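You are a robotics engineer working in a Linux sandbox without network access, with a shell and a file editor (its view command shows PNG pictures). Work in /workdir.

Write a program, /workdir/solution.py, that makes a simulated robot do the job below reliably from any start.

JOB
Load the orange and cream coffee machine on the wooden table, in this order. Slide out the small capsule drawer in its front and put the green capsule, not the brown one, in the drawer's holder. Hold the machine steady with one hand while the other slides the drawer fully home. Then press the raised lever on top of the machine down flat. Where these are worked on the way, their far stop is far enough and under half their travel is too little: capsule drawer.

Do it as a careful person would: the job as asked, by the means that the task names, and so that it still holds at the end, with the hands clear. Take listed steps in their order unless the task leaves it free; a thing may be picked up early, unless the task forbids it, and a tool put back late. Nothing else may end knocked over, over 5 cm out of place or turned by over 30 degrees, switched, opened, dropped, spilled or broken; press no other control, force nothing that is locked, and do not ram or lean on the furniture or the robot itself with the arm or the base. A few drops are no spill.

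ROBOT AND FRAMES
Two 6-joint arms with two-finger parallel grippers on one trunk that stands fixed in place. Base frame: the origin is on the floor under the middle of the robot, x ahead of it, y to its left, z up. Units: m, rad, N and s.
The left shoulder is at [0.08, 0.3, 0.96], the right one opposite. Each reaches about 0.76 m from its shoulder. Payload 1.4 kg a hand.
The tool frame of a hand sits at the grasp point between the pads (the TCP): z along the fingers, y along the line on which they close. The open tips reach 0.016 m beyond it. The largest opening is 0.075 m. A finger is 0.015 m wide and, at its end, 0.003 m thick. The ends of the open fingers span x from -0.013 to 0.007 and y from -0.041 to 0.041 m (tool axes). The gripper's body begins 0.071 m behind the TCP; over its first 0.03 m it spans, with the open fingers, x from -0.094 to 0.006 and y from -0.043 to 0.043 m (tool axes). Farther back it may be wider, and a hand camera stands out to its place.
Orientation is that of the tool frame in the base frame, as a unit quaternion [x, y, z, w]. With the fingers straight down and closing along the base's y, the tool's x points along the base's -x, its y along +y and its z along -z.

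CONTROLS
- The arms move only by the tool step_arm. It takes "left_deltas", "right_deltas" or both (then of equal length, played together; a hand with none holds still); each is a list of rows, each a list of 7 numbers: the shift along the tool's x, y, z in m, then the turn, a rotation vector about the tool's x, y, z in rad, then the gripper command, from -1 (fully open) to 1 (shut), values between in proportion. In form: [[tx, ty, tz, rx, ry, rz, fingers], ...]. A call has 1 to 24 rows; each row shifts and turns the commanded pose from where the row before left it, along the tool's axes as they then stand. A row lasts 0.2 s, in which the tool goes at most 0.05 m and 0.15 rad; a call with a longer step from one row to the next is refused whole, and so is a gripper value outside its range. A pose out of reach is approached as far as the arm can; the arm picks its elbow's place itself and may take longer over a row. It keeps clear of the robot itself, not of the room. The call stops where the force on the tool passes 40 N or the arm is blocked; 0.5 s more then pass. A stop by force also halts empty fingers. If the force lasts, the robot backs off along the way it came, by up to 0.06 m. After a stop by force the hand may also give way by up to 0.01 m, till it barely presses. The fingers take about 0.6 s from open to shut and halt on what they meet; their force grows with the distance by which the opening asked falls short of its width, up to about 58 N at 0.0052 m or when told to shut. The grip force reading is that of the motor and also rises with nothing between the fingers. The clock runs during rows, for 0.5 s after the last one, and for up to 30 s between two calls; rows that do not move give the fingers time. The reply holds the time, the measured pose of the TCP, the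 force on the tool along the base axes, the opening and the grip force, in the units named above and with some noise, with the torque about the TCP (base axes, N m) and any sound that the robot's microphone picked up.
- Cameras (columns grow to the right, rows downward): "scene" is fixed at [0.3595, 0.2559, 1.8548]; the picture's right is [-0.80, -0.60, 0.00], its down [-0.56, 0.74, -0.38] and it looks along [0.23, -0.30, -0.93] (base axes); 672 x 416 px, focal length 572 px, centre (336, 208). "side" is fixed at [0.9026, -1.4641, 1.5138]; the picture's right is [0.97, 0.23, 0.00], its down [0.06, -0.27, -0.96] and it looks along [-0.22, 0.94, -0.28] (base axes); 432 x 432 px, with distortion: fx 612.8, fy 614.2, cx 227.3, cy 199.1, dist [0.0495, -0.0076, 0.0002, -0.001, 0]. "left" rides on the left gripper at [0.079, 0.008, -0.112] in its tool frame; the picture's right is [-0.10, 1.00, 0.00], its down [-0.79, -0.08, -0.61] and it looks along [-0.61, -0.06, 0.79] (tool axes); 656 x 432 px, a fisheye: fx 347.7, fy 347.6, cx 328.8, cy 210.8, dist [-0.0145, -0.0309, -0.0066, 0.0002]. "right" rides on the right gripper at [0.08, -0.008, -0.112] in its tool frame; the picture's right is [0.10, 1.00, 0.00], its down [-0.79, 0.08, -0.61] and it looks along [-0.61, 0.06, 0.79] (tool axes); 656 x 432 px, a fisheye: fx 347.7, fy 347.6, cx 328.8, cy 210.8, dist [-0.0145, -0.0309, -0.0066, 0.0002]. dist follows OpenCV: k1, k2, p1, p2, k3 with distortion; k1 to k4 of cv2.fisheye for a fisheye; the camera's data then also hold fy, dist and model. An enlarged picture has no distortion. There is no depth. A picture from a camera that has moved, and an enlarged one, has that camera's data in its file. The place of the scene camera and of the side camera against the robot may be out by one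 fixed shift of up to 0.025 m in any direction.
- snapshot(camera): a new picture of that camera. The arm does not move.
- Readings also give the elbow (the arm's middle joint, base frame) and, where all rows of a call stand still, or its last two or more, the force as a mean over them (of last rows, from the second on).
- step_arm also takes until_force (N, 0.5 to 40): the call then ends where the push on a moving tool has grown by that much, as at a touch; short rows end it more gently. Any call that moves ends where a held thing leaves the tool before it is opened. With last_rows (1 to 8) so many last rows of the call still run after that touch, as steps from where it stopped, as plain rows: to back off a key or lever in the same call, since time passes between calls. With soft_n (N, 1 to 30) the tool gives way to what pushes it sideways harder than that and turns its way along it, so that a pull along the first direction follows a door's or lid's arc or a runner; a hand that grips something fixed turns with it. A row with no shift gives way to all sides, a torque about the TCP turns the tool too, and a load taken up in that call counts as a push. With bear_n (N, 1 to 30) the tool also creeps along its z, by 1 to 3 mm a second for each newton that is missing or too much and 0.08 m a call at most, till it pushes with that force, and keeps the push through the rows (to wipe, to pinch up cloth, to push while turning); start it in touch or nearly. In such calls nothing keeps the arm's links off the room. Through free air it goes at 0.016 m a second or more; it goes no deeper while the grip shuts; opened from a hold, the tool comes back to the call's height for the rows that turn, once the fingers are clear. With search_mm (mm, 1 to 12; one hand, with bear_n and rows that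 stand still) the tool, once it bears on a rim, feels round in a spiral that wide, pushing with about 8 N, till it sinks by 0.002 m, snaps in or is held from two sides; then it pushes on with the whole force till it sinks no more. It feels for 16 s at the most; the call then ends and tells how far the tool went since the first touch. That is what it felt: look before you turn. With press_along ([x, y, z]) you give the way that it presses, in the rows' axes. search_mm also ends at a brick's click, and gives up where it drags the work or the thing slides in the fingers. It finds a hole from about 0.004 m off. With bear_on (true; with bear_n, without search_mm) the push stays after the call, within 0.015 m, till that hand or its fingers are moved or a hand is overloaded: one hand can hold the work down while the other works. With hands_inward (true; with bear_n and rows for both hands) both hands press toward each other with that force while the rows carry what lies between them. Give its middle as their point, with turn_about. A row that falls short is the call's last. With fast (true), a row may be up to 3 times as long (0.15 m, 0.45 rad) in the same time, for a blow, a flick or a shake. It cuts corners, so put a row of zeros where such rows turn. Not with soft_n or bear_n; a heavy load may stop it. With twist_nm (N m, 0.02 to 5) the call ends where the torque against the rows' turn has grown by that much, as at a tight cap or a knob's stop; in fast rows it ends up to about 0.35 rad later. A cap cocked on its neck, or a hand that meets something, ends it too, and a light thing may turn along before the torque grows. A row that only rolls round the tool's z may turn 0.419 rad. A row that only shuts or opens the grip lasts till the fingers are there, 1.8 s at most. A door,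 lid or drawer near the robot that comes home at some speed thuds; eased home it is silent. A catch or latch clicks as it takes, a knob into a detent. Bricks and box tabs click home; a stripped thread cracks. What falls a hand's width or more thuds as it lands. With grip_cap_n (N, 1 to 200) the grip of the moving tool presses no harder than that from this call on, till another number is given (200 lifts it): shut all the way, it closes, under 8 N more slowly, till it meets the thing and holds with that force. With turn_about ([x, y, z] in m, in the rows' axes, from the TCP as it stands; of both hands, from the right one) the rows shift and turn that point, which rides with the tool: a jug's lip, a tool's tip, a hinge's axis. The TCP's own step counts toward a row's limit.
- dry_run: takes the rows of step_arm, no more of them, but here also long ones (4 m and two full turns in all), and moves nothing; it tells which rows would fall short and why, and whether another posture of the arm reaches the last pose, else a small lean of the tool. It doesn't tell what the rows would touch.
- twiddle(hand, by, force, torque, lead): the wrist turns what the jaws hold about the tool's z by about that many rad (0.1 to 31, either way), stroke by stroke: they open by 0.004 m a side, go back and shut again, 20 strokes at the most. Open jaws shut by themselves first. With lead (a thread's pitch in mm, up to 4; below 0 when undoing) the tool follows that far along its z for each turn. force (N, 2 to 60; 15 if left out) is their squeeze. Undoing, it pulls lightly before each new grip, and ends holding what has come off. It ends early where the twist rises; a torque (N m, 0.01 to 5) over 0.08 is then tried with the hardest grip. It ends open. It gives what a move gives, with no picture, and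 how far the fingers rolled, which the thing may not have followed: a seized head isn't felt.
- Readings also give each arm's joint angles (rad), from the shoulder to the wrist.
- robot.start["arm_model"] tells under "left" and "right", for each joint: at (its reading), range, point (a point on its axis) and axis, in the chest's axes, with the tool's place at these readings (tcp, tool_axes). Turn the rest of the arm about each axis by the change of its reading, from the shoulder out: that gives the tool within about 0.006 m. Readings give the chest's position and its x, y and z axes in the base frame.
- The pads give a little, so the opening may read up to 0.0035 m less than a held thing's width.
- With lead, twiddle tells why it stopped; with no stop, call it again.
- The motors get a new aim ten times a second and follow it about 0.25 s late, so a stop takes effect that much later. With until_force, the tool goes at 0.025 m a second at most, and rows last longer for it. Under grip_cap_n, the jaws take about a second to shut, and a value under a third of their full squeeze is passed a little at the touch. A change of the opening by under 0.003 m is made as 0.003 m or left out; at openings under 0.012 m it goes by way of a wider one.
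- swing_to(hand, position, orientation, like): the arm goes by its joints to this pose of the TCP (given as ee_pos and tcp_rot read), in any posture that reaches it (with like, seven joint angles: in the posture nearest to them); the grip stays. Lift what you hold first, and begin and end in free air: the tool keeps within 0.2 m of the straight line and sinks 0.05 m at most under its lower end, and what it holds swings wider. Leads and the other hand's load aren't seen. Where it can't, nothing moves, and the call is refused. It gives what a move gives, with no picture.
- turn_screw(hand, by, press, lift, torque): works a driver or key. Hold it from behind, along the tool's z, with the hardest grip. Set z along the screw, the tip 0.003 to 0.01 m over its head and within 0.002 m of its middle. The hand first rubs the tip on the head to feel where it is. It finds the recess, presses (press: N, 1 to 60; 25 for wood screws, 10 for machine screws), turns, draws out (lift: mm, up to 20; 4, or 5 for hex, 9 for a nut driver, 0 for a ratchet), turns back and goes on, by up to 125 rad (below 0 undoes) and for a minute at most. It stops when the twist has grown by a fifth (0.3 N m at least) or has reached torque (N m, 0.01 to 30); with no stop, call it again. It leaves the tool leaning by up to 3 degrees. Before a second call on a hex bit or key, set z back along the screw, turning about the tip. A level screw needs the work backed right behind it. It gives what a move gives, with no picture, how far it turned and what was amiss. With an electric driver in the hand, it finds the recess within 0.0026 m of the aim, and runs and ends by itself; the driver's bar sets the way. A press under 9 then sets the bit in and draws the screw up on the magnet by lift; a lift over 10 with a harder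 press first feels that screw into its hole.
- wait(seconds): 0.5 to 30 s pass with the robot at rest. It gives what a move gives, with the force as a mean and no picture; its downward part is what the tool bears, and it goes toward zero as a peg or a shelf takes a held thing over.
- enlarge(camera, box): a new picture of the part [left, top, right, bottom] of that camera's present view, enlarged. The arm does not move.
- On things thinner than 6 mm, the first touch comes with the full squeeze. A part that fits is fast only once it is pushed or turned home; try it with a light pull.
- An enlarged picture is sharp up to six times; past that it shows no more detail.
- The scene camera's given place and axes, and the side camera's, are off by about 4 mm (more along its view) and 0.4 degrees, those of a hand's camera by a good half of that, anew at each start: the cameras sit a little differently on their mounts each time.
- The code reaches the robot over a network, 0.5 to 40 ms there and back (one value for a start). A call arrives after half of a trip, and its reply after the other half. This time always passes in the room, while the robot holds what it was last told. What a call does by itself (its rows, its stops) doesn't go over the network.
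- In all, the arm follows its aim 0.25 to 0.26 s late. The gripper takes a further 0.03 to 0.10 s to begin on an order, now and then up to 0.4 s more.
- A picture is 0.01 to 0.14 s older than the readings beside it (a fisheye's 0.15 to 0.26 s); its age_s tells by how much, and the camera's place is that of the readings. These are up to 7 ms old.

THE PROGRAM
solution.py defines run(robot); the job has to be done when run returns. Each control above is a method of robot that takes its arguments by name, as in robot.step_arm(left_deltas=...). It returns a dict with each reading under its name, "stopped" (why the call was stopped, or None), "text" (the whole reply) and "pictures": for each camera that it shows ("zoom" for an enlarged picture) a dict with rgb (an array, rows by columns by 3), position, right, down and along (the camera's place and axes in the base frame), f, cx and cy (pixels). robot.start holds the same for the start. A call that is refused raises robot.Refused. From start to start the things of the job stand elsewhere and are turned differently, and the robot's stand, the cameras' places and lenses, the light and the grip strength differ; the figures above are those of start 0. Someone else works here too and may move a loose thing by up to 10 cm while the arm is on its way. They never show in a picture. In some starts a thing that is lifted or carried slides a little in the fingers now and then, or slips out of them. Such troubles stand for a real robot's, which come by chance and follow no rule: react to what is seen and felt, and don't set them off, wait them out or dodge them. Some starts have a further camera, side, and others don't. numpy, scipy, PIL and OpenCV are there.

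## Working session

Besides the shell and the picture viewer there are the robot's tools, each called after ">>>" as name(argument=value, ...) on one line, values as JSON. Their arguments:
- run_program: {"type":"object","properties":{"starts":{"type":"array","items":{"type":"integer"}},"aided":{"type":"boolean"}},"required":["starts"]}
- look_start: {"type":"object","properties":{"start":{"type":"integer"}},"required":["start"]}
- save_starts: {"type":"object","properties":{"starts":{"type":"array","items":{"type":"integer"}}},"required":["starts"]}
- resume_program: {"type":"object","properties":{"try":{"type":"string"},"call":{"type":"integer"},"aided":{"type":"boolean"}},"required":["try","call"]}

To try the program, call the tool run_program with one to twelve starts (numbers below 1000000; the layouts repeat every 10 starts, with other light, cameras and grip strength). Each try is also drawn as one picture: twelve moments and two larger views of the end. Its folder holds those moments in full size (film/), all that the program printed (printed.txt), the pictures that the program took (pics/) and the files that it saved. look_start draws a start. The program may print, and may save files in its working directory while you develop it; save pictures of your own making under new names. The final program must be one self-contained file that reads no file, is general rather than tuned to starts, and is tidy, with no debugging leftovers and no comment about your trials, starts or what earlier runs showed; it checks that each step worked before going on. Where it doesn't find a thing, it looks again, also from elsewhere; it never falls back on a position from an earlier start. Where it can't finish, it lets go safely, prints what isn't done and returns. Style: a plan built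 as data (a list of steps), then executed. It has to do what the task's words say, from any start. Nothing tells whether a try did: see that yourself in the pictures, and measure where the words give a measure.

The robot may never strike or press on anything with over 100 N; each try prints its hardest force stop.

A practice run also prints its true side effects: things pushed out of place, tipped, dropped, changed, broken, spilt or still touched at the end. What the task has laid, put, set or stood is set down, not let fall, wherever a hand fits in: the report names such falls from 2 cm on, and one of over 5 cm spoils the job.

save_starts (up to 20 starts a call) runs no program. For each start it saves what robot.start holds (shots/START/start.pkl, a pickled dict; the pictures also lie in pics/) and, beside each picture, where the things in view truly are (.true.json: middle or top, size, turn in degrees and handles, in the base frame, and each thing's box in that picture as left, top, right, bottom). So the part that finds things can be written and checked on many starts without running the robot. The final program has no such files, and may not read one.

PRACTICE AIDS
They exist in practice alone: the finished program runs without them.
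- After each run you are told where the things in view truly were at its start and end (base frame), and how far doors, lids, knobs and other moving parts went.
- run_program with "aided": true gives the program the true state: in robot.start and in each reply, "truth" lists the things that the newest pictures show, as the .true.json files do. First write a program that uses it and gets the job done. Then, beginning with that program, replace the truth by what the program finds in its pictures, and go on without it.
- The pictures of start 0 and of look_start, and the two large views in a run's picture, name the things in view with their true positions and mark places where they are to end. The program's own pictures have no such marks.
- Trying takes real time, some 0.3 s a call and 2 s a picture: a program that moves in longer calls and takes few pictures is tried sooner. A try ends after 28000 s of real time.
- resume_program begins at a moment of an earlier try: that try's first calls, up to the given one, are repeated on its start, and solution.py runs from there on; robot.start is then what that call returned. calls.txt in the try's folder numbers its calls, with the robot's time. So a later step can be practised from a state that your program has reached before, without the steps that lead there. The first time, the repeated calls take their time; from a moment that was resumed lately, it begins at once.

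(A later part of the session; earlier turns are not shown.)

```bash
cd /workdir && cat src/b_vision.py src/d_world.py; cat dev/dbg.py dev/ed.py dev/mk.sh
```

```text
# ---------------------------------------------------------------- fitting models to pictures

BRIGHT, RED, PALE, GREEN = range(4)
# The colour map in which an edge shows, and its sign, by (paint inside, paint outside).
CONTRASTS = [("green", None, GREEN, 1), (None, "green", GREEN, -1),
             ("orange", None, RED, 1), (None, "orange", RED, -1),
             ("dark", None, BRIGHT, -1), (None, "dark", BRIGHT, 1),
             ("cream", "none", PALE, 1), ("foil", "none", PALE, 1)]
REACHES = (16, 11, 8, 6, 4, 3, 3)   # how far edges are sought in each round of a fit, in pixels

Outline = namedtuple("Outline", "group point pixel normal channel sign")
Fit = namedtuple("Fit", "value spread matches share")


def camera_pose(picture):
    return pose_from_axes(picture["position"], [picture[key] for key in ("right", "down", "along")])


class View:
    """An undistorted picture as colour maps, with the pixels that no arm hides."""

    def __init__(self, picture):
        self.focal = picture["f"]
        self.centre = np.array([picture["cx"], picture["cy"]]) - 0.5
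        logs = np.log(cv2.GaussianBlur(picture["rgb"].astype(np.float32), (0, 0), 0.8) + 25)
        red, green, blue = np.moveaxis(logs, 2, 0)
        self.maps = np.stack([logs.max(2), 1.5 * (red - green), 1.5 * (blue - red) + 0.5 * green,
                              2.0 * (green - np.maximum(red, blue))])
        self.free = np.ones(red.shape, bool)
        self.size = np.array(red.shape[::-1])
        self.blurred = {}

    def project(self, points):
        return self.centre + self.focal * points[..., :2] / np.maximum(points[..., 2:], 1e-3)

    def rays(self, pixels):
        return np.c_[(pixels - self.centre) / self.focal, np.ones(len(pixels))]

    def index(self, pixels):
        whole = np.clip(np.rint(pixels).astype(int), 0, self.size - 1)
        return whole[..., 1], whole[..., 0]

    def sample(self, channel, pixels):
        channel = np.broadcast_to(channel, pixels.shape[:-1])
        return map_coordinates(self.maps, [channel, pixels[..., 1], pixels[..., 0]], order=1, mode="nearest")

    def cover(self, hulls):
        """The pixels that these convex pieces, given in the camera's frame, cover."""
        mask = np.zeros(self.free.shape, np.uint8)
        for hull in hulls:
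            if hull[:, 2].min() > 0.002:
                cv2.fillConvexPoly(mask, cv2.convexHull(np.rint(self.project(hull)).astype(np.int32)), 1)
        return mask

    def hide(self, hulls):
        reach = 2 * int(0.015 * self.focal) + 1
        self.free &= cv2.dilate(self.cover(hulls), np.ones((reach, reach), np.uint8)) == 0


def silhouette(view, part, frame, gap=7.0):
    """Points along a part's outline and their outward normals, and the planes that bound it."""
    corners = apply(frame, part.corners)
    start = corners[cv2.convexHull(view.project(corners).astype(np.float32), returnPoints=False)[:, 0]]
    end = np.roll(start, -1, axis=0)
    planes = np.cross(start, end)
    planes *= -np.sign(planes @ corners.mean(0))[:, None] / (norm(planes, axis=1)[:, None] + 1e-12)
    ends = np.r_[0, np.cumsum(norm(view.project(end) - view.project(start), axis=1))]
    along = np.arange(gap / 2, min(ends[-1], 6000), gap)
    edge = np.searchsorted(ends, along) - 1
    share = ((along - ends[edge]) / (ends[edge + 1] - ends[edge]))[:, None]
    points = start[edge] * (1 - share) + end[edge] * share + part.rounding * planes[edge]
    return points, planes[edge], planes


class Drawing:
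    """A model as a view would show it, with its groups at these poses in the camera's frame."""

    def __init__(self, view, parts, frames):
        self.view, self.parts = view, parts
        self.eyes = np.array([inv(frame) for frame in frames])
        self.paints = np.array([part.paint for part in parts] + ["none"])
        self.points, self.normals, self.bounds = zip(*[silhouette(view, part, frames[part.group]) for part in parts])

    def seen_at(self, pixels):
        """The index of the nearest part at each pixel, -1 for none."""
        rays = self.view.rays(pixels)
        depth, who = np.full(len(rays), np.inf), np.full(len(rays), -1)
        for k, (part, planes) in enumerate(zip(self.parts, self.bounds)):
            eye = self.eyes[part.group]
            slabs = (np.array([part.low, part.high]) - eye[:3, 3])[:, None] / (rays @ eye[:3, :3].T + 1e-12)
            enter, leave = slabs.min(0).max(1), slabs.max(0).min(1)
            hit = (0 < enter) & (enter < np.minimum(leave, depth))
            hit &= (rays @ planes.T).max(1) * enter < part.rounding + 1e-5
            depth[hit], who[hit] = enter[hit], k
        return who

    def outline(self, groups):
        """Points on the visible edges of these groups."""
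        owner = np.repeat(np.arange(len(self.parts)), [len(points) for points in self.points])
        group = np.array([part.group for part in self.parts])[owner]
        points, normal = np.vstack(self.points), np.vstack(self.normals)[:, :2]
        pixel = self.view.project(points)
        keep = np.isin(group, groups) & (points[:, 2] > 0.01) & ((pixel > 4) & (pixel < self.view.size - 5)).all(1)
        owner, group, points, pixel = owner[keep], group[keep], points[keep], pixel[keep]
        normal = normal[keep] / norm(normal[keep], axis=1)[:, None]
        inside, outside = self.paints[owner], self.paints[self.seen_at(pixel + 3 * normal)]
        channel, sign = np.zeros(len(owner), int), np.zeros(len(owner))
        for near, far, colour, way in CONTRASTS[::-1]:
            match = ((inside == near) | (near is None)) & ((outside == far) | (far is None))
            channel[match], sign[match] = colour, way
        keep = (sign != 0) & (inside != outside) & (inside != "vague") & ((outside != "vague") | (inside == "green"))
        keep &= self.seen_at(pixel - 3 * normal) == owner
        local = np.einsum("nij,nj->ni", self.eyes[group, :3], np.c_[points, np.ones(len(points))])
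        return Outline(*[field[keep] for field in (group, local, pixel, normal, channel, sign)])


def contrast(view, edges, shifts, blur):
    """How well the picture agrees with each edge point, for each shift of the outline."""
    if blur not in view.blurred:
        view.blurred[blur] = np.stack([cv2.GaussianBlur(m, (0, 0), blur) for m in view.maps])
    inner, outer = [view.index((edges.pixel + way * 2.4 * blur * edges.normal)[:, None] + shifts) for way in (-1, 1)]
    channel = edges.channel[:, None]
    step = view.blurred[blur][(channel, *inner)] - view.blurred[blur][(channel, *outer)]
    return np.clip(edges.sign[:, None] * step, -0.5, 0.5) * (view.free[inner] & view.free[outer])


def best_shift(view, edges, reach):
    """The shift of the whole outline, in pixels, that suits the picture best."""
    steps = np.arange(-reach, reach + 1, 4)
    shifts = np.stack(np.meshgrid(steps, steps), -1).reshape(-1, 2)
    return shifts[contrast(view, edges, shifts, 2.5).sum(0).argmax()]


def nearest_edges(view, edges, reach):
    """For each edge point, the way along its normal to the picture's edge, and a weight for it."""
    steps = np.arange(-reach - 2, reach + 2.1)
    profile = view.sample(edges.channel[:, None], edges.pixel[:, None] + steps[:, None] * edges.normal[:, None])
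    slope, steps = (profile[:, :-2] - profile[:, 2:]) * edges.sign[:, None], steps[1:-1]
    best = (slope * np.exp(-0.5 * (steps / reach) ** 2))[:, 1:-1].argmax(1) + 1
    before, peak, after = [slope[np.arange(len(best)), best + k] for k in (-1, 0, 1)]
    way = steps[best] + np.clip(0.5 * (before - after) / np.minimum(before - 2 * peak + after, -1e-6), -1, 1)
    free = view.free[view.index(edges.pixel + way[:, None] * edges.normal)]
    return way, np.clip((peak - 0.06) / 0.12, 0, 1) * (free & (peak >= before) & (peak >= after))


def fit(view, parts, groups, model, prior, spread, search=0, guess=None, reaches=REACHES):
    """Update a Gaussian belief so that these groups, posed by model(value), lie on the picture's edges."""
    value, stiffness = (prior if guess is None else guess).copy(), inv(spread)
    for reach in [None] * bool(search) + list(reaches):
        edges = Drawing(view, parts, model(value)).outline(groups)
        if len(edges.pixel) < 10:
            return Fit(prior, spread, 0, 0.0)

        def across(trial):
            frames = np.array(model(trial))[edges.group]
            pixel = view.project(np.einsum("nij,nj->ni", frames[:, :3, :3], edges.point) + frames[:, :3, 3])
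            return ((pixel - edges.pixel) * edges.normal).sum(1)

        slopes = np.stack([across(value + 1e-5 * unit) / 1e-5 for unit in np.eye(len(value))], 1)
        if reach is None:
            way, trust, scale = edges.normal @ best_shift(view, edges, search), np.full(len(slopes), 1e-3), np.inf
        else:
            (way, trust), scale = nearest_edges(view, edges, reach), reach / 4
            trust = trust * min(1.0, 1 / scale ** 2) / 4
        change = np.zeros(len(value))
        for _ in range(8):
            weight = trust / (1 + ((way - slopes @ change) / scale) ** 2) ** 2
            information = slopes.T @ (slopes * weight[:, None]) + stiffness
            change = np.linalg.solve(information, slopes.T @ (weight * way) + stiffness @ (prior - value))
        value += change
    matches = int(((np.abs(way - slopes @ change) < 1.0) & (trust > 0.05)).sum())
    return Fit(value, inv(information), matches, matches / max(1, view.free[view.index(edges.pixel)].sum()))


# ---------------------------------------------------------------- what is known of the scene

# The belief: the machine's place and yaw, its drawer and lever, and the errors of the scene
# camera's pose and of each arm's joint readings.
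PLACE, YAW, SLIDE, ANGLE = slice(0, 3), 3, 4, 5
ERRORS = {"scene": slice(6, 12), "left": slice(12, 18), "right": slice(18, 24)}
DOUBTS = np.r_[[0.03] * 3, 0.1, 0.001, 0.01, [0.012] * 3, [0.007] * 3, [0.045] * 12]
TABLE_HEIGHTS = (0.65, 0.70, 0.75, 0.80, 0.85)
CELL = 0.004
GREENISH = 0.2
BULK_HEIGHT = 0.07   # allowed for large things on the table
# How the capsule can rest (upright, on its lid, on its side), each with the doubts about its pose.
RESTING = ([(pose(turn=(flip, 0, 0)), (0.02, 0.02, 0.006, 0.03, 0.03, 0.001)) for flip in (0, np.pi)]
           + [(pose(turn=yaw * UP) @ pose(turn=(0, rad(80), 0)), (0.02, 0.02, 0.006, 0.03, 0.03, 0.4))
              for yaw in rad(np.arange(0, 360, 45))])
GRID = np.stack(np.meshgrid(np.arange(0.15, 1.05, CELL), np.arange(-0.6, 0.6, CELL)), -1)


def machine_frames(value):
    body = pose(value[PLACE], value[YAW] * UP)
    return [body, body @ pose((value[SLIDE], 0, 0)), body @ pose(PIVOT, (0, -value[ANGLE], 0))]


def top_template(yaw):
    """The machine's cream top with its two buttons, as seen from above, and its middle's x."""
    steps = np.arange(-30, 31) * CELL
    x, y = np.moveaxis(np.stack(np.meshgrid(steps, steps), -1) @ pose(turn=yaw * UP)[:2, :2], 2, 0)
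    x = x + 0.041
    beyond = np.maximum(np.abs(x - 0.041) - 0.086, np.abs(y) - 0.062)
    template = np.where(beyond < 0, 1.0, np.where(beyond < 0.02, -1.0, 0.0))
    template[(np.abs(y) < 0.022) & (beyond < 0) & (x < 0.09)] = 0.0
    for button in BUTTONS:
        template[np.hypot(x - button[0], y - button[1]) < 0.011] = -4.0
    return (template - template.mean()).astype(np.float32), 0.041


def broad(mask, width):
    """The parts of a mask on GRID that are at least so wide."""
    disc = cv2.getStructuringElement(cv2.MORPH_ELLIPSE, (int(width / CELL),) * 2)
    return cv2.morphologyEx(mask.astype(np.uint8), cv2.MORPH_OPEN, disc)


def distance_from_bulk(bare, shown):
    """For each cell of GRID, the distance from anything bulky within the outline of the bare table top."""
    wood, table = broad(bare, 0.03), np.zeros(bare.shape, np.uint8)
    if wood.any():
        cv2.fillConvexPoly(table, cv2.convexHull(cv2.findNonZero(wood)), 1)
    return CELL * cv2.distanceTransform(1 - broad((table > wood) & shown, 0.06), cv2.DIST_L2, 5)


class World:
    """The robot's senses and the belief that they feed."""

    def __init__(self, robot):
        self.robot = robot
        self.chest = pose_from_axes(robot.start["chest position"], robot.start["chest axes"])
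        self.value, self.spread = np.zeros(len(DOUBTS)), np.diag(DOUBTS ** 2)
        self.value[ANGLE] = RAISED
        self.arms = {side: Arm(self, side) for side in SIDES}
        self.last_seen = {side: arm.reading for side, arm in self.arms.items()}
        self.capsule = None
        self.clutter, self.beside_bulk = [], None   # the tops of small things, and a map of large ones
        self.clicks = 0
        self.chance = np.random.default_rng(0)

    def call(self, name, **arguments):
        try:
            reply = getattr(self.robot, name)(**arguments)
        except self.robot.Refused as refusal:
            raise Trouble(f"{name} was refused: {refusal}") from refusal
        self.clicks += "heard: click" in reply["text"]
        if "left_width" in reply:
            for arm in self.arms.values():
                arm.read(reply)
        return reply

    def frame(self, group=BODY):
        return machine_frames(self.value)[group]

    @property
    def heading(self):
        """The direction from the machine's front to its back."""
        return wrapped(self.value[YAW] - np.pi)

    def doubt(self, index, amount):
        """Allow for an unseen change of these entries of the belief."""
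        extra = np.zeros(len(self.value))
        extra[index] = amount
        self.spread = self.spread + np.diag(extra ** 2)

    def view(self, camera, point=None, radius=None, fingers=True):
        """A new picture, enlarged round a point; its eye(value) is the camera's true pose."""
        lens, arm = self.robot.start["pictures"][camera], self.arms.get(camera)
        reading = arm and arm.reading

        def eye(value):
            errors = value[ERRORS[camera]]
            return arm.tool_at(reading + errors) @ arm.mount if arm else nudged(camera_pose(lens), errors)

        size = np.array(lens["rgb"].shape[1::-1])
        corners = np.r_[0, 0, size]
        if point is not None:
            local = apply(inv(eye(self.value)), point)
            angle = np.arctan2(norm(local[:2]), local[2])
            off = lens["f"] * (angle if lens.get("model") == "fisheye" else np.tan(angle))
            half = np.clip(lens["f"] * radius / norm(local), 30, 0.465 * size.min())
            border = half + np.array([0.1 * size[0] if arm else 0, 0])
            middle = np.clip((lens["cx"], lens["cy"]) + off * local[:2] / norm(local[:2]), border, size - border)
            corners = np.r_[middle - half, middle + half]
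        view = View(self.call("enlarge", camera=camera, box=[int(c) for c in corners])["pictures"]["zoom"])
        view.eye = eye
        for other in self.arms.values():
            hulls = other.hulls(other.joints, other.opening)[:5 * fingers if other is arm else None]
            view.hide([apply(inv(eye(self.value)), hull) for hull in hulls])
< truncated lines 290-319 >
...ult.share > 0.42 and result.matches > matches
        if good:
            self.value, self.spread = result.value, result.spread
        return good

    def find_machine(self, camera):
        """Search a picture for the machine's top and fit the model there; tells whether it was found."""
        view = self.view(camera)
        candidates = []
        for height in TABLE_HEIGHTS:
            image = self.from_above(view, PALE, height + TOP)[0] + self.from_above(view, BRIGHT, height + TOP)[0]
            for yaw in rad(np.arange(90, 271, 6)):
                template, middle = top_template(yaw)
                scores = cv2.matchTemplate(image, template, cv2.TM_CCOEFF_NORMED)
                row, column = np.unravel_index(scores.argmax(), scores.shape)
                place = GRID[row + 30, column + 30] - middle * np.array([np.cos(yaw), np.sin(yaw)])
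                candidates.append((scores.max(), *place, height, yaw))
        self.doubt(slice(0, 4), DOUBTS[:4])
        view = self.view(camera, np.add(max(candidates)[1:4], 0.15 * UP), 0.24)
        fits = [self.fit_machine(view, np.r_[candidate[1:], self.value[4:]], self.spread, 16)
                for candidate in sorted(candidates)[-3:]]
        best = max(fits, key=lambda result: result.matches)
        return self.accept(best, 45)

    def look_at_machine(self, camera, scan=None):
        """Refine the belief from one new picture of the machine."""
        if camera in self.arms:
            reading = self.arms[camera].reading
            self.doubt(ERRORS[camera], 0.002 + 0.015 * min(1.0, norm(reading - self.last_seen[camera])))
            self.last_seen[camera] = reading
        if scan:
            self.doubt(scan[0], np.ptp(scan[1]))
        self.doubt([0, 1, YAW, SLIDE, ANGLE], (0.002, 0.002, 0.01, 0.0015, 0.01))
        view = self.view(camera, apply(self.frame(), (0.10, 0, 0.15)), 0.24)
        best = self.fit_machine(view, self.value, self.spread, 40, scan)
        for guess in self.chance.multivariate_normal(self.value, self.spread, 8):
            if best.share < 0.6:
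                guess[[SLIDE, ANGLE]] = self.value[[SLIDE, ANGLE]]
                other = self.fit_machine(view, self.value, self.spread, 120, scan, guess)
                best = max(best, other, key=lambda result: result.matches)
        require(self.accept(best, 45), f"the {camera} camera does not show the machine as expected")

    def look_at_knob(self, camera):
        """Refine the belief from a hand camera's picture of the lever's knob."""
        self.doubt(ERRORS[camera], 0.01)
        self.doubt(ANGLE, 0.01)
        view = self.view(camera, apply(self.frame(LEVER), KNOB.corners.mean(0)), 0.08)
        result = self.fit_machine(view, self.value, self.spread, 60)
        require(self.accept(result, 14), f"the {camera} camera does not show the lever's knob")

    def scan_table(self):
        """Map the table round the machine. Gives the small things on it, the greenest first, and free places."""
        view = self.view("scene")
        camera = inv(view.eye(self.value))
        view.hide([apply(camera @ self.frame(part.group), part.corners) for part in MACHINE])
        height = self.value[2] + 2 * HALF_HEIGHT
        redness, shown = self.from_above(view, RED, height)
        near = norm(GRID - apply(self.frame(), (0.10, 0, 0))[:2], axis=2)
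        paler = np.median(redness[shown & (near < 0.2)]) - redness
        bare = (shown & (abs(paler) < 0.14)).astype(np.float32)
        self.beside_bulk = distance_from_bulk(bare * (near < 0.55), shown)

        ring = (np.abs(np.hypot(*np.mgrid[-8:9, -8:9]) - 7) < 1).astype(np.float32)
        wood, seen = [cv2.filter2D(mask, -1, ring) for mask in (bare, shown.astype(np.float32))]
        thing = cv2.GaussianBlur((shown & (paler > 0.14)).astype(np.float32), (0, 0), 2.0)
        score = thing * wood / np.maximum(seen, 0.8 * ring.sum())
        peaks = (score > 0.5) & (score == maximum_filter(score, 9)) & (near < 0.45)
        greenness = maximum_filter(self.from_above(view, GREEN, height)[0], 11)
        things = GRID[peaks][np.argsort(-(score + 2 * greenness)[peaks])][:8]
        free = GRID[::8, ::8][(cv2.blur(bare, (23, 23)) > 0.97)[::8, ::8]]
        return np.insert(things, 2, height, axis=1), np.insert(free, 2, self.value[2], axis=1)

    def gap_to_clutter(self, points):
        """How near these points come to the other things on the table."""
        gaps = [1.0]
        for top in self.clutter:
            beside, above = norm((points - top)[:, :2], axis=1) - RIM, points[:, 2] - top[2]
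            gaps.append(np.hypot(np.maximum(beside, 0), np.maximum(above, 0)).min())
        if self.beside_bulk is not None:
            column, row = ((points[:, :2] - GRID[0, 0]) / CELL).T
            beside = map_coordinates(self.beside_bulk, [row, column], order=0, mode="nearest")
            gaps.append(np.hypot(beside, np.maximum(points[:, 2] - self.value[2] - BULK_HEIGHT, 0)).min())
        return min(gaps)

    def fit_capsule(self, view, guess, doubts):
        """The capsule's pose near a guess, and how well it explains the picture (0 to 1)."""
        camera = inv(view.eye(self.value))
        frames = [camera @ frame for frame in machine_frames(self.value)]
        parts = CAPSULE + [part for part in MACHINE if part.group != LEVER]
        size = min(view.focal * RIM / norm((camera @ guess)[:3, 3]), 140)
        reaches = [reach for reach in (32, 23) if reach < 0.4 * size] + list(REACHES)
        result = fit(view, parts, [LOOSE], lambda change: frames + [camera @ nudged(guess, change)],
                     np.zeros(6), np.diag(np.square(doubts)), max(32, int(size)), reaches=reaches)
        found = nudged(guess, result.value)
        window = view.project(apply(camera @ found, block(*[(-0.022, 0.022)] * 3)))
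        low, high = np.clip([window.min(0), window.max(0)], 0, view.size - 1)
        pixels = np.stack(np.meshgrid(*np.linspace(low, high, 70).T), -1).reshape(-1, 2)
        pixels = pixels[view.free[view.index(pixels)]]
        drawing = Drawing(view, parts, frames + [camera @ found])
        expected, green = drawing.paints[drawing.seen_at(pixels)] == "green", view.sample(GREEN, pixels) > GREENISH
        return found, (result.share + (expected & green).sum() / max(1, (expected | green).sum())) / 2

    def best_capsule(self, view, guesses):
        """The capsule's pose from the best of these (guess, doubts), also tried nearer and farther; or None."""
        def best_of(trials):
            return max(((*self.fit_capsule(view, *trial), trial[1]) for trial in trials), key=lambda result: result[1])

        found, _, doubts = best_of(guesses)
        sight = found[:3, 3] - view.eye(self.value)[:3, 3]
        steps = (0, -0.008, 0.008) if norm(sight) < 0.4 else (0,)
        found, overlap, _ = best_of((pose(step * sight / norm(sight)) @ found, doubts) for step in steps)
        return found if overlap > 0.45 else None

    def look_for_capsule(self, camera, point, radius):
        """The green capsule's pose on a level support about this point, or None."""
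        view = self.view(camera, point, radius)
        eye = view.eye(self.value)
        green = ((view.maps[GREEN] > GREENISH) & view.free).astype(np.uint8)
        count, labels = cv2.connectedComponents(cv2.dilate(green, np.ones((7, 7), np.uint8)))
        spots = []
        for label in range(1, count):
            middle, size = cv2.minEnclosingCircle(np.argwhere(labels == label)[:, ::-1].astype(np.float32))
            ray = eye[:3, :3] @ view.rays(np.array([middle]))[0]
            by_level, by_size = (point[2] - eye[2, 3]) / ray[2], 0.0225 * view.focal / size
            weight = 1 / (1 + (0.1 * by_size * ray[2] / 0.008) ** 2)
            place = eye[:3, 3] + ray * (weight * by_size + (1 - weight) * by_level)
            if 0.5 < by_level / by_size < 1.8 and norm(place - point) < 1.5 * radius:
                spots.append((green[labels == label].sum(), *place))
        if not spots:
            return None
        return self.best_capsule(view, [(pose(max(spots)[1:]) @ rest, doubts) for rest, doubts in RESTING])


# ======================= development instrumentation (not part of the final program)
import time as _time, pickle as _pickle, traceback as _tb
np.set_printoptions(precision=3, suppress=True, linewidth=200)
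_LOG = open('log.txt', 'w'); _W = {}; _N = [0]; _SAVE = []
_print = print
def print(*a):
    _print(*a, file=_LOG); _LOG.flush()
    if a and str(a[0]).startswith(('Could', 'Not done', 'Done', 'While')): _print('#%d' % _N[0], *a)
def _truth(r):
    T = r.get('truth')
    if not T: return ''
    out = ''
    for t in T:
        n = t['name']
        if n == 'capsule drawer': out += ' s=%.4f' % t['now']
        if n == 'piercing lever': out += ' lev=%.1f' % t['now']
        if n == 'capsule coffee machine': out += ' M=%s/%s/%s' % (t['centre'][:2], t['yaw'], t['tilt'])
        if n == 'coffee capsule': out += ' C=%s/%s' % (t['centre'], t['tilt'])
    return out
_call = World.call
def _c(self, name, **k):
    _W['w'] = self; _N[0] += 1
    r = _call(self, name, **k)
    if name == 'enlarge':
        _W['rgb'] = r['pictures']['zoom']; cv2.imwrite('p%03d.jpg' % _N[0], _W['rgb']['rgb'][..., ::-1])
        new = [x for x in _truth(r).replace(', ', ',').split() if x not in _W.get('seen', [])]; _W['seen'] = [x for x in _W.get('seen', []) if x[0] == 'C' or x[:2] not in [y[:2] for y in new]] + new
        print('  #%d pic %s' % (_N[0], k['camera']), *new)
    else:
        for s in SIDES:
            if s + '_deltas' in k:
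                a = self.arms[s]; m = inv(self.frame()) @ a.tool
                snd = [l for l in r['text'].splitlines() if any(x in l.lower() for x in ('sound', 'click', 'thud', 'hear', 'short', 'bear'))]
                print('  #%d t%.1f %s n%d %s uvz %s F(uvz) %s w %.4f %s %s' % (_N[0], r['time_s'], s[0], len(k[s + '_deltas']), {a_: b for a_, b in k.items() if 'deltas' not in a_ and a_ != 'press_along'} or '', (m[:3, 3] * 1e3).round(1), (a.force @ self.frame()[:3, :3]).round(1), a.opening, (r['stopped'] or '')[:70], snd or ''), *(['err', ((a.solve(a.aim, a.reading) - a.reading) * 1e3).round().astype(int)] if a.grip > 0 and a.solve(a.aim, a.reading) is not None and np.abs(a.solve(a.aim, a.reading) - a.reading).max() > 0.04 else []))
    return r
World.call = _c
_view = World.view
def _v(self, *a, **k):
    v = _view(self, *a, **k); v.pic = _W['rgb']; v.n = _N[0]; return v
World.view = _v
def _draw(view, parts, frames, name, groups=(0, 1, 2)):
    im = view.pic['rgb'].copy(); im[~view.free] = (im[~view.free] * 0.7 + [0, 0, 70]).astype(np.uint8)
    e = Drawing(view, parts, frames).outline(groups)
    for p in e.pixel: cv2.circle(im, tuple(int(x) for x in p * 16), 18, (255, 0, 255), -1, cv2.LINE_AA, 4)
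    cv2.imwrite('v%03d_%s.jpg' % (view.n, name), im[..., ::-1])
_fm = World.fit_machine
def _f(self, view, value, spread, search, scan=None, guess=None):
    r = _fm(self, view, value, spread, search, scan, guess)
    if guess is not None and r.matches <= view.top: return r
    view.top = r.matches
    fr = [inv(view.eye(r.value)) @ f for f in machine_frames(r.value)]
    P = np.array([0.16, 0, 0.18]); d = apply(inv(fr[0]), apply(inv(view.eye(value)) @ machine_frames(value)[0], P)) - P
    print('     machine' + (' RE' if guess is not None else ' ') + 'fit n %d share %.2f s %.4f lev %.1f corr %s' % (r.matches, r.share, r.value[SLIDE], np.degrees(r.value[ANGLE]), (d * 1e3).round(1)))
    _draw(view, MACHINE, fr, 'm'); _SAVE.append(('m', view.n, view.pic, np.packbits(view.free), fr, r.value))
    return r
World.fit_machine = _f
_fc = World.fit_capsule
def _g(self, view, guess, doubts, **k):
    f, o = _fc(self, view, guess, doubts, **k)
    if o > getattr(view, 'best', -1):
        view.second = getattr(view, 'best', -1); view.best = o; view.found = f
    else: view.second = max(view.second, o)
    _W['cv'] = view
    return f, o
World.fit_capsule = _g
def _report(self):
    v = _W.pop('cv', None)
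    if v is not None:
        fr = [inv(v.eye(self.value)) @ f for f in machine_frames(self.value) + [v.found]]
        print('     capsule overlap %.2f (next %.2f) xyz %s uvz %s axis %s' % (v.best, v.second, v.found[:3, 3], (apply(inv(self.frame()), v.found[:3, 3]) * 1e3).round(1), v.found[:3, 2] @ self.frame()[:3, :3]))
        _draw(v, CAPSULE + MACHINE, fr, 'c', [3]); _SAVE.append(('c', v.n, v.pic, np.packbits(v.free), fr, None))
_orig = dict(vars(Job))
def _wrap(cls, name, after=None, loud=True):
    f = getattr(cls, name)
    def g(self, *a, **k):
        if loud: print('>', name, *[getattr(x, 'side', '') for x in a])
        try: r = f(self, *a, **k)
        except Trouble as e:
            if loud: print('!!', name, e)
            raise
        finally:
            if after: after(self)
        return r
    setattr(cls, name, g)
_wrap(World, 'look_for_capsule', _report, False)
def _rh(self):
    _report(self.world)
    if self.in_hand is not None: print('     in hand', (self.in_hand[:3, 3] * 1e3).round(1), self.in_hand[:3, 2])
_wrap(Job, 'check_in_hand', _rh, False)
_wrap(Job, 'stands_in_holder', lambda j: _report(j.world), False)
for _n in list({st.act.__name__ for st in PLAN}) + 'survey overview grip_knob grip_tab slide leave_tab let_go set_down'.split():
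    if hasattr(Job, _n): _wrap(Job, _n)
_names = {getattr(f, '__name__', ''): n for n, f in _orig.items()}
PLAN = [st._replace(act=getattr(Job, st.act.__name__), check=getattr(Job, st.check.__name__)) for st in PLAN]
_cg = Handling.choose
def _cg2(self, c):
    t = _time.process_time(); g = _cg(self, c)
    if g is None: print('     no grasp'); return g
    print('     grasp', g.arm.side, 'heading %.0f (%.0f) tilt %.0f lean %.0f cpu %.0f' % (np.degrees(g.heading), np.degrees(facing(c)), np.degrees(g.tilt), np.degrees(lean_of(self.held(c, g))), _time.process_time() - t), 'clutter', np.array(self.world.clutter).round(2).tolist()); return g
Handling.choose = _cg2
_settle = Arm.settle
def _s(self, goal, *a, **k):
    m = _settle(self, goal, *a, **k); print('     settled', (difference(self.tool, goal)[:3] @ self.world.frame()[:3, :3] * 1e3).round(1)); return m
Arm.settle = _s
_run = run
def run(robot):
    t = _time.process_time()
    try: _run(robot)
    except Exception as e:
        print(_tb.format_exc()); _print('EXC', repr(e)[:200])
    w = _W['w']; print('belief', w.value, 'cpu %.0f' % (_time.process_time() - t))
    _pickle.dump(_SAVE, open('fits.pkl', 'wb'))
def sub(f, a, b):
    s = open(f).read(); assert s.count(a) == 1, (f, a, s.count(a)); open(f, 'w').write(s.replace(a, b))
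def between(f, a, b, new):
    s = open(f).read(); i = s.index(a); j = s.index(b, i); open(f, 'w').write(s[:i] + new + s[j:])
A, B, C, D, E, F, G = ['/workdir/src/' + n + '.py' for n in 'a_shapes b_vision c_arm d_world e_planner f_job g_plan'.split()]
cd /workdir; cat src/[a-z]_*.py $@ > solution.py; python3 -c "exec(open('/workdir/solution.py').read().replace(\"open('log.txt', 'w')\",'None'))"
```

```bash
cd /workdir && ls runs | tail -8; grep -n "" runs/025_start266/log.txt | sed -n 55,150p | cut -c1-220
```

```text
023_start154
024_start200
024_start211
024_start228
024_start239
025_start240
025_start257
025_start266
55:     machine REfit n 95 share 0.59 s -0.0005 lev 54.1 corr [-5.6 -8.3  3. ]
56:  #27 t36.6 l n4  uvz [ 45.1 -56.5 285.8] F(uvz) [11.2 -6.3 -5.4] w 0.0000  
57:  #28 pic left
58:     machine fit n 97 share 0.60 s -0.0005 lev 54.1 corr [-0.1 -1.3 -1.5]
59:  #29 t37.7 l n2  uvz [ 40.7 -52.5 261. ] F(uvz) [-13.    5.4   3.5] w 0.0000  
60:  #30 t38.6 l n2  uvz [ 41.7 -50.2 265.4] F(uvz) [-5.4  2.2 -0.1] w 0.0000  
61:     settled [-0.5 -0.9 -0.9]
62:  #31 t39.9 l n4  uvz [ 40.  -50.6 259.8] F(uvz) [-5.9  4.3  3.2] w 0.0000  
63:  #32 t42.2 l n9  uvz [ 45.1 -53.8 256.5] F(uvz) [ 2.8 -1.4  6.7] w 0.0000   err [ 0 75  3 98 50  2]
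64:> open_drawer
65:> grip_tab
66:> survey right
67:  #33 t45.6 r n14  uvz [242.3   1.5 259. ] F(uvz) [ 3.1  3.1 -2.4] w 0.0750  
68:  #34 pic right s=0.0000 lev=54.4
69:     machine fit n 139 share 0.73 s -0.0000 lev 54.1 corr [-0.6 -0.6  1.3]
70:  #35 t47.1 r n4  uvz [195.3   3.1 205.7] F(uvz) [ 1.5 -0.2  1.1] w 0.0750  
71:  #36 pic right
72:     machine fit n 128 share 0.77 s 0.0000 lev 54.1 corr [ 0.5 -3.2  1.8]
73:  #37 t48.8 r n5  uvz [160.4  -2.  176.5] F(uvz) [ 3.7  0.5 -0.9] w 0.0750  
74:  #38 t49.7 r n2  uvz [160.    0.3 176.3] F(uvz) [ 0.  -0.2 -0.6] w 0.0750  
75:     settled [ 0.  -0.3  1.7]
76:  #39 t51.8 r n2 {'grip_cap_n': 35} uvz [160.    0.4 176.3] F(uvz) [ 1.2  0.3 -0.3] w 0.0437  
77:  #40 t52.7 r n2 {'grip_cap_n': 35} uvz [160.    0.4 176.3] F(uvz) [ 0.7 -0.2  0.3] w 0.0437  
78:> slide  
79:  #41 t54.2 r n5  uvz [174.3  -2.7 178.1] F(uvz) [-5.4 -2.2 -0.3] w 0.0437  
80:  #42 t55.2 r n2  uvz [180.7  -1.4 177. ] F(uvz) [-2.6 -0.2 -0.2] w 0.0437  
81:  #43 t56.1 r n2  uvz [180.6  -2.5 176.4] F(uvz) [1.5 1.9 0. ] w 0.0437  
82:  #44 pic right s=0.0203
83:     machine fit n 107 share 0.67 s 0.0205 lev 54.1 corr [-0.5  1.9  0.1]
84:> slide  
85:  #45 t58.8 r n10  uvz [228.8  -2.5 178.4] F(uvz) [-4.7 -2.3 -0.2] w 0.0437  
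86:  #46 t59.7 r n2  uvz [232.1  -2.7 178.5] F(uvz) [-7.4 -2.8 -0.1] w 0.0437  
87:  #47 t60.6 r n2  uvz [231.8  -2.8 177.9] F(uvz) [-2.  -0.2 -0.2] w 0.0437  
88:  #48 pic right s=0.0720
89:     machine fit n 130 share 0.77 s 0.0718 lev 54.1 corr [-1.4  2.1 -1.9]
90:> leave_tab
91:  #49 t62.1 r n3  uvz [230.4  -0.7 176.3] F(uvz) [ 0.4  1.2 -0.1] w 0.0747  
92:  #50 t63.2 r n3  uvz [270.1  -2.1 207.5] F(uvz) [-1.5 -0.2 -0.5] w 0.0747  
93:> release_machine
94:  #51 t64.7 l n5  uvz [ 42.5 -52.3 258.9] F(uvz) [ 3.5 -1.2 -1.4] w 0.0000  
95:  #52 t66.0 l n4  uvz [ 46.4 -88.8 306.8] F(uvz) [ 1.5 -0.5 -2.8] w 0.0000  
96:  #53 t69.6 l n15  uvz [ 200.3 -442.7  244.3] F(uvz) [-2.4  0.9 -0.1] w 0.0000  
97:  #54 t71.1 l n3  uvz [ 200.4 -443.8  244.3] F(uvz) [-1.9  0.4  1.4] w 0.0750  
98:> overview 
99:> clear_hands
100:  #55 t74.3 r n13  uvz [438.6 285.4 247.2] F(uvz) [ 1.8 -0.2 -1.1] w 0.0747  
101:  #56 pic scene
102:     machine fit n 117 share 0.81 s 0.0695 lev 54.0 corr [ 1.7  1.  -0.3]
103:> find_capsule
104:> clear_hands
105:  #57 pic scene
106:  #58 pic scene
107:     capsule overlap 0.84 (next 0.45) xyz [ 0.458 -0.162  0.768] uvz [225.8 123.1  12. ] axis [0.002 0.001 1.   ]
108:> take_capsule
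109:     grasp right heading -11 (0) tilt 45 lean 45 cpu 1 clutter [[0.94, -0.15, 0.79], [0.45, -0.24, 0.79]]
110:> survey right
111:  #59 t79.0 r n12  uvz [312.1   2.4 254.1] F(uvz) [ 2.6  1.5 -1.6] w 0.0747  
112:  #60 pic right
113:     machine fit n 150 share 0.79 s 0.0700 lev 54.0 corr [-0.2  1.  -0.5]
114:  #61 t80.9 r n3  uvz [310.8   3.1 253.9] F(uvz) [ 2.   1.9 -1.9] w 0.0577  
115:  #62 t83.1 r n8  uvz [282.2  94.6  83.6] F(uvz) [ 1.4 -0.5  1. ] w 0.0577  
116:  #63 pic right C=[0.437,-0.116,0.765]/0
117:     capsule overlap 0.77 (next 0.46) xyz [ 0.455 -0.164  0.763] uvz [228.7 124.2   6.3] axis [ 0.011 -0.005  1.   ]
118:  #64 t84.8 r n3  uvz [258.9 103.8  59. ] F(uvz) [ 2.1 -0.6  2.2] w 0.0577  
119:  #65 pic right C=[0.424,-0.088,0.765]/0
120:     capsule overlap 0.69 (next 0.41) xyz [ 0.424 -0.09   0.763] uvz [236.6  43.8   7. ] axis [0.006 0.007 1.   ]
121:     grasp right heading 15 (0) tilt 45 lean 45 cpu 0 clutter [[0.94, -0.15, 0.79], [0.45, -0.24, 0.79]]
122:  #66 t88.2 r n9  uvz [300.8  42.9  75.5] F(uvz) [1.5 0.1 1.9] w 0.0577  
123:  #67 pic right
124:     capsule overlap 0.74 (next 0.44) xyz [ 0.425 -0.086  0.767] uvz [234.5  40.5  10.3] axis [0.022 0.006 1.   ]
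125:  #68 t89.9 r n3  uvz [272.6  37.1  62.9] F(uvz) [2.  0.7 2.5] w 0.0577  
126:  #69 pic right
127:     capsule overlap 0.72 (next 0.41) xyz [ 0.426 -0.087  0.767] uvz [233.2  41.6  10.9] axis [0.024 0.005 1.   ]
128:  #70 t98.3 r n12  uvz [264.7  40.   41.9] F(uvz) [3.7 1.2 1.3] w 0.0577  
129:  #71 pic right
130:     capsule overlap 0.69 (next 0.41) xyz [ 0.422 -0.087  0.766] uvz [236.9  40.8   9.4] axis [ 0.006 -0.002  1.   ]
131:  #72 t101.0 r n4  uvz [241.6  41.9  25.3] F(uvz) [4.2 0.7 2.5] w 0.0577  
132:  #73 t101.9 r n2  uvz [240.9  39.4  24.3] F(uvz) [-1.  -0.8  2.1] w 0.0577  
133:  #74 t102.8 r n2  uvz [245.   41.8  21.3] F(uvz) [-1.  -0.5  0.2] w 0.0577  
134:  #75 t103.7 r n2  uvz [243.1  40.8  22.5] F(uvz) [2.7 0.6 0.8] w 0.0577  
135:     settled [-0.4 -0.3  0.8]
136:  #76 t105.8 r n2 {'grip_cap_n': 12} uvz [242.4  40.1  23.2] F(uvz) [1.7 0.8 0.1] w 0.0381  
137:  #77 t106.7 r n2 {'grip_cap_n': 12} uvz [242.4  40.1  23.2] F(uvz) [1.3 0.9 0.1] w 0.0381  
138:  #78 t109.0 r n9  uvz [290.2  46.4  57.6] F(uvz) [-10.1  -0.7  -6.4] w 0.0381  
139:  #79 pic right C=[0.379,-0.111,0.796]/4 M=[0.622,0.018]/-71.0/0
140:     capsule overlap 0.67 (next 0.46) xyz [ 0.379 -0.108  0.799] uvz [284.4  47.3  43.2] axis [-0.032 -0.028  0.999]
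141:     in hand [ 5.1 -0.1 14.6] [-0.681  0.    -0.732]
142:  #80 pic right
143:     capsule overlap 0.68 (next 0.62) xyz [ 0.379 -0.107  0.799] uvz [284.3  47.2  43.1] axis [-0.036 -0.014  0.999]
144:     in hand [ 5.1 -0.1 14.7] [-0.685 -0.014 -0.729]
145:> set_capsule
146:  #81 t114.7 r n19  uvz [168.4  -1.5 284.4] F(uvz) [-4.6 -2.   1.7] w 0.0381  
147:  #82 pic right s=0.0660 C=[0.477,-0.02,1.023]/1 M=[0.611,0.013]/-71.0/0
148:     capsule overlap 0.65 (next 0.62) xyz [ 0.482 -0.024  1.027] uvz [161.3  -1.4 270.4] axis [ 0.052 -0.011  0.999]
149:     in hand [ 5.2 -0.4 14.8] [-0.686  0.022 -0.727]
150:  #83 pic right
```

```bash
cd /workdir && grep -n -A45 "take_capsule" runs/025_start240/log.txt | cut -c1-200 | head -80; cat dev/t8.py
```

```text
114:> take_capsule
115-     grasp left heading -62 (0) tilt 45 lean 45 cpu 1 clutter [[0.99, -0.13, 0.78], [0.5, -0.23, 0.78]]
116-> survey left
117-  #63 t87.5 l n12  uvz [307.6  -2.9 260.2] F(uvz) [ 3.4 -2.3 -2.8] w 0.0747  
118-  #64 pic left
119-     machine fit n 146 share 0.75 s 0.0677 lev 54.5 corr [-1.1 -5.8 -0.4]
120-  #65 t89.2 l n3  uvz [305.8  -8.2 259.4] F(uvz) [ 1.7 -1.6 -1.7] w 0.0576  
121-  #66 t93.5 l n18  uvz [174.5 185.7  89.2] F(uvz) [ 1.2 -0.8  0.4] w 0.0576  
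122-  #67 pic left
123-     capsule overlap 0.57 (next 0.44) xyz [ 0.511 -0.179  0.773] uvz [126.3 234.9  16.3] axis [ 0.002 -0.007  1.   ]
124-  #68 t95.3 l n3  uvz [154.9 199.7  63.4] F(uvz) [11.9 -7.6  0.5] w 0.0576  
125-  #69 pic left
126-     capsule overlap 0.71 (next 0.42) xyz [ 0.509 -0.182  0.771] uvz [126.7 239.   14.9] axis [ 0.028 -0.033  0.999]
127-  #70 t97.1 l n2  uvz [143.3 219.9  49.7] F(uvz) [-4.   2.8  1.3] w 0.0576  
128-  #71 pic left
129-     capsule overlap 0.59 (next 0.41) xyz [ 0.515 -0.19   0.767] uvz [119.7 245.   10.3] axis [-0.003 -0.01   1.   ]
130-     no grasp
131:!! take_capsule there is no room to take the capsule
132-Could not pick up the green capsule: there is no room to take the capsule.
133-> let_go
134-  #72 t103.4 l n2  uvz [143.8 218.5  46.8] F(uvz) [ 1.9 -1.4 -0.9] w 0.0576  
135-  #73 t104.7 l n3  uvz [144.  218.3  46.6] F(uvz) [-1.2  0.8 -0.4] w 0.0746  
136-  #74 t105.8 l n3  uvz [164.5 195.7  68.9] F(uvz) [-5.4  3.8 -0.9] w 0.0746  
137-  #75 t106.7 r n2  uvz [288.3 479.2 242.1] F(uvz) [1.2 0.7 1.1] w 0.0749  
138-> clear_hands
139-  #76 t113.7 l n23  uvz [ 447.4 -271.9  245.8] F(uvz) [-0.1  1.5 -1.3] w 0.0746  
140-> find_machine
141-  #77 pic scene
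142-  #78 pic scene
143-     machine fit n 138 share 0.76 s 0.0678 lev 54.4 corr [31.9 30.2 91.7]
144-     machine fit n 140 share 0.78 s 0.0679 lev 54.4 corr [17.8  6.9 42.8]
145-     machine fit n 138 share 0.77 s 0.0679 lev 54.4 corr [15.3 14.4 42.8]
146-> overview 
147-> clear_hands
148-  #79 pic scene
149-     machine fit n 141 share 0.76 s 0.0680 lev 54.4 corr [ 0.1 -0.1  0.3]
150-> release_machine
151-> overview 
152-> clear_hands
153-  #80 pic scene
154-     machine fit n 139 share 0.75 s 0.0680 lev 54.4 corr [ 0.  -0.   0.1]
155-> find_capsule
156-> clear_hands
157-  #81 pic scene
158-  #82 pic scene
159-     capsule overlap 0.90 (next 0.33) xyz [ 0.502 -0.173  0.772] uvz [134.  233.   15.3] axis [ 0.004 -0.     1.   ]
160:> take_capsule
161-     grasp left heading -77 (0) tilt 45 lean 45 cpu 1 clutter [[0.99, -0.13, 0.79], [0.5, -0.23, 0.79]]
162-> survey left
163-  #83 t119.3 l n12  uvz [307.4  -0.8 256. ] F(uvz) [ 1.5 -0.3  1.1] w 0.0746  
164-  #84 pic left
165-     machine fit n 138 share 0.71 s 0.0685 lev 54.4 corr [ 1.8 -2.6 -2.2]
166-  #85 t121.2 l n3  uvz [308.5  -3.3 253.7] F(uvz) [ 1.9 -2.  -2. ] w 0.0576  
167-  #86 t126.0 l n15  uvz [165.8 174.9  85.3] F(uvz) [ 6.  -3.3  0. ] w 0.0576  
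168-  #87 pic left
169-     capsule overlap 0.60 (next 0.42) xyz [ 0.509 -0.176  0.773] uvz [128.7 232.3  15.1] axis [-0.002 -0.009  1.   ]
170-  #88 t127.9 l n3  uvz [144.9 192.3  65.3] F(uvz) [ 7.  -5.5 -0.2] w 0.0576  
171-  #89 pic left
172-     capsule overlap 0.70 (next 0.44) xyz [ 0.507 -0.182  0.77 ] uvz [129.2 238.3  12.9] axis [ 0.023 -0.043  0.999]
173-  #90 t129.6 l n2  uvz [143.3 215.4  47.8] F(uvz) [ 8.  -4.5  0.6] w 0.0576  
174-  #91 pic left
175-     capsule overlap 0.62 (next 0.43) xyz [ 0.511 -0.19   0.766] uvz [123.2 245.6   8.9] axis [-0.007 -0.013  1.   ]
176-     no grasp
177:!! take_capsule there is no room to take the capsule
178-Could not pick up the green capsule: there is no room to take the capsule.
179-> let_go
180-  #92 t135.6 l n2  uvz [141.3 215.   48.6] F(uvz) [-3.5  3.7  0.8] w 0.0576  
181-  #93 t136.9 l n3  uvz [143.9 215.   47.5] F(uvz) [ 4.6 -2.8  0. ] w 0.0746  
182-  #94 t138.1 l n3  uvz [156.5 189.5  72.2] F(uvz) [-7.2  3.6  0.3] w 0.0746  
183-  #95 t139.0 r n2  uvz [287.9 479.4 240.3] F(uvz) [ 1.1  0.3 -0.2] w 0.0749  
184-> clear_hands
185-  #96 t150.8 l n24  uvz [ 447.7 -272.   245.6] F(uvz) [ 1.6  3.4 -3.1] w 0.0746  
186-  #97 t151.5 l n1  uvz [ 447.8 -272.2  245.6] F(uvz) [ 1.3  1.7 -3.1] w 0.0746  
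187-> find_machine
188-  #98 pic scene
189-  #99 pic scene
190-     machine fit n 137 share 0.76 s 0.0682 lev 54.3 corr [32.  30.  91.4]
191-     machine fit n 141 share 0.78 s 0.0682 lev 54.4 corr [14.   5.7 42.3]
192-     machine fit n 142 share 0.79 s 0.0682 lev 54.4 corr [15.4 14.1 42.4]
193-> overview 
exec(open('/workdir/dev/off.py').read())
import multiprocessing as mp
def one(st):
    R=Fake(st); j=Job(R); w=j.world; w.value[:4]=true_machine(R.things); w.value[SLIDE]=0.070
    for a in w.arms.values(): a.reading=a.solve(a.home,a.rest)
    w.value[SLIDE]=0; w.look_at_machine('scene'); things,free=w.scan_table(); w.value[SLIDE]=0.070
    caps=[np.array(t['centre']) for t in R.things if t['name']=='coffee capsule']
    green=min(caps,key=lambda c:-c[1]); w.clutter=[p for p in things if norm((p-green)[:2])>0.04]
    poses=[j.at_tab(),j.at_knob(RAISED),j.at_knob(0)]; reach={a:j.planner.reach(a,poses) for a in w.arms.values()}
    arms=sorted(reach,key=reach.get)[::-1]
    H=Handling(w,j.planner,arms,free); rng=np.random.default_rng(st); out=[]
    for k in range(int(sys.argv[1])):
        while True:
            u,v=rng.uniform(0.17,0.36),rng.uniform(-0.2,0.2); p=apply(w.frame(),(u,v,0.016))
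            if p[0]>0.29 and all(norm((p-c)[:2])>0.045 for c in w.clutter): break
        kind='ULLD'[k%4]; ang={'U':0,'L':LYING,'D':np.pi}[kind]
        c=pose(p,rng.uniform(0,6.28)*UP)@pose(turn=(0,ang,0)); t=time.process_time(); H.tried.clear()
        try:
            g=H.choose(c); res='d' if H.seating(g.arm,H.held(c,g))[0]>0.3 else 'i'
            if H.rate(c,g)<=0.4: res=res.upper()
        except Trouble: res='X'
        out.append((st,kind,res,u,v,np.degrees(wrapped(facing(c)-w.heading)),time.process_time()-t,len(H.places)))
    return out
if __name__=='__main__':
    res=sum(mp.Pool().map(one,range(10)),[]); pickle.dump(res,open('/tmp/t8.pkl','wb'))
    for kind in 'ULD': print(kind,Counter(r[2] for r in res if r[1]==kind),'cpu mean %.1f max %.1f'%(np.mean([r[6] for r in res if r[1]==kind]),max(r[6] for r in res if r[1]==kind)))
    print('places',{r[0]:r[7] for r in res})
    print(' '.join('%d%s(%d,%d%s)'%(r[0],r[1],100*r[3],100*r[4],',%d'%r[5] if r[1]=='L' else '') for r in res if r[2]=='X'))
```

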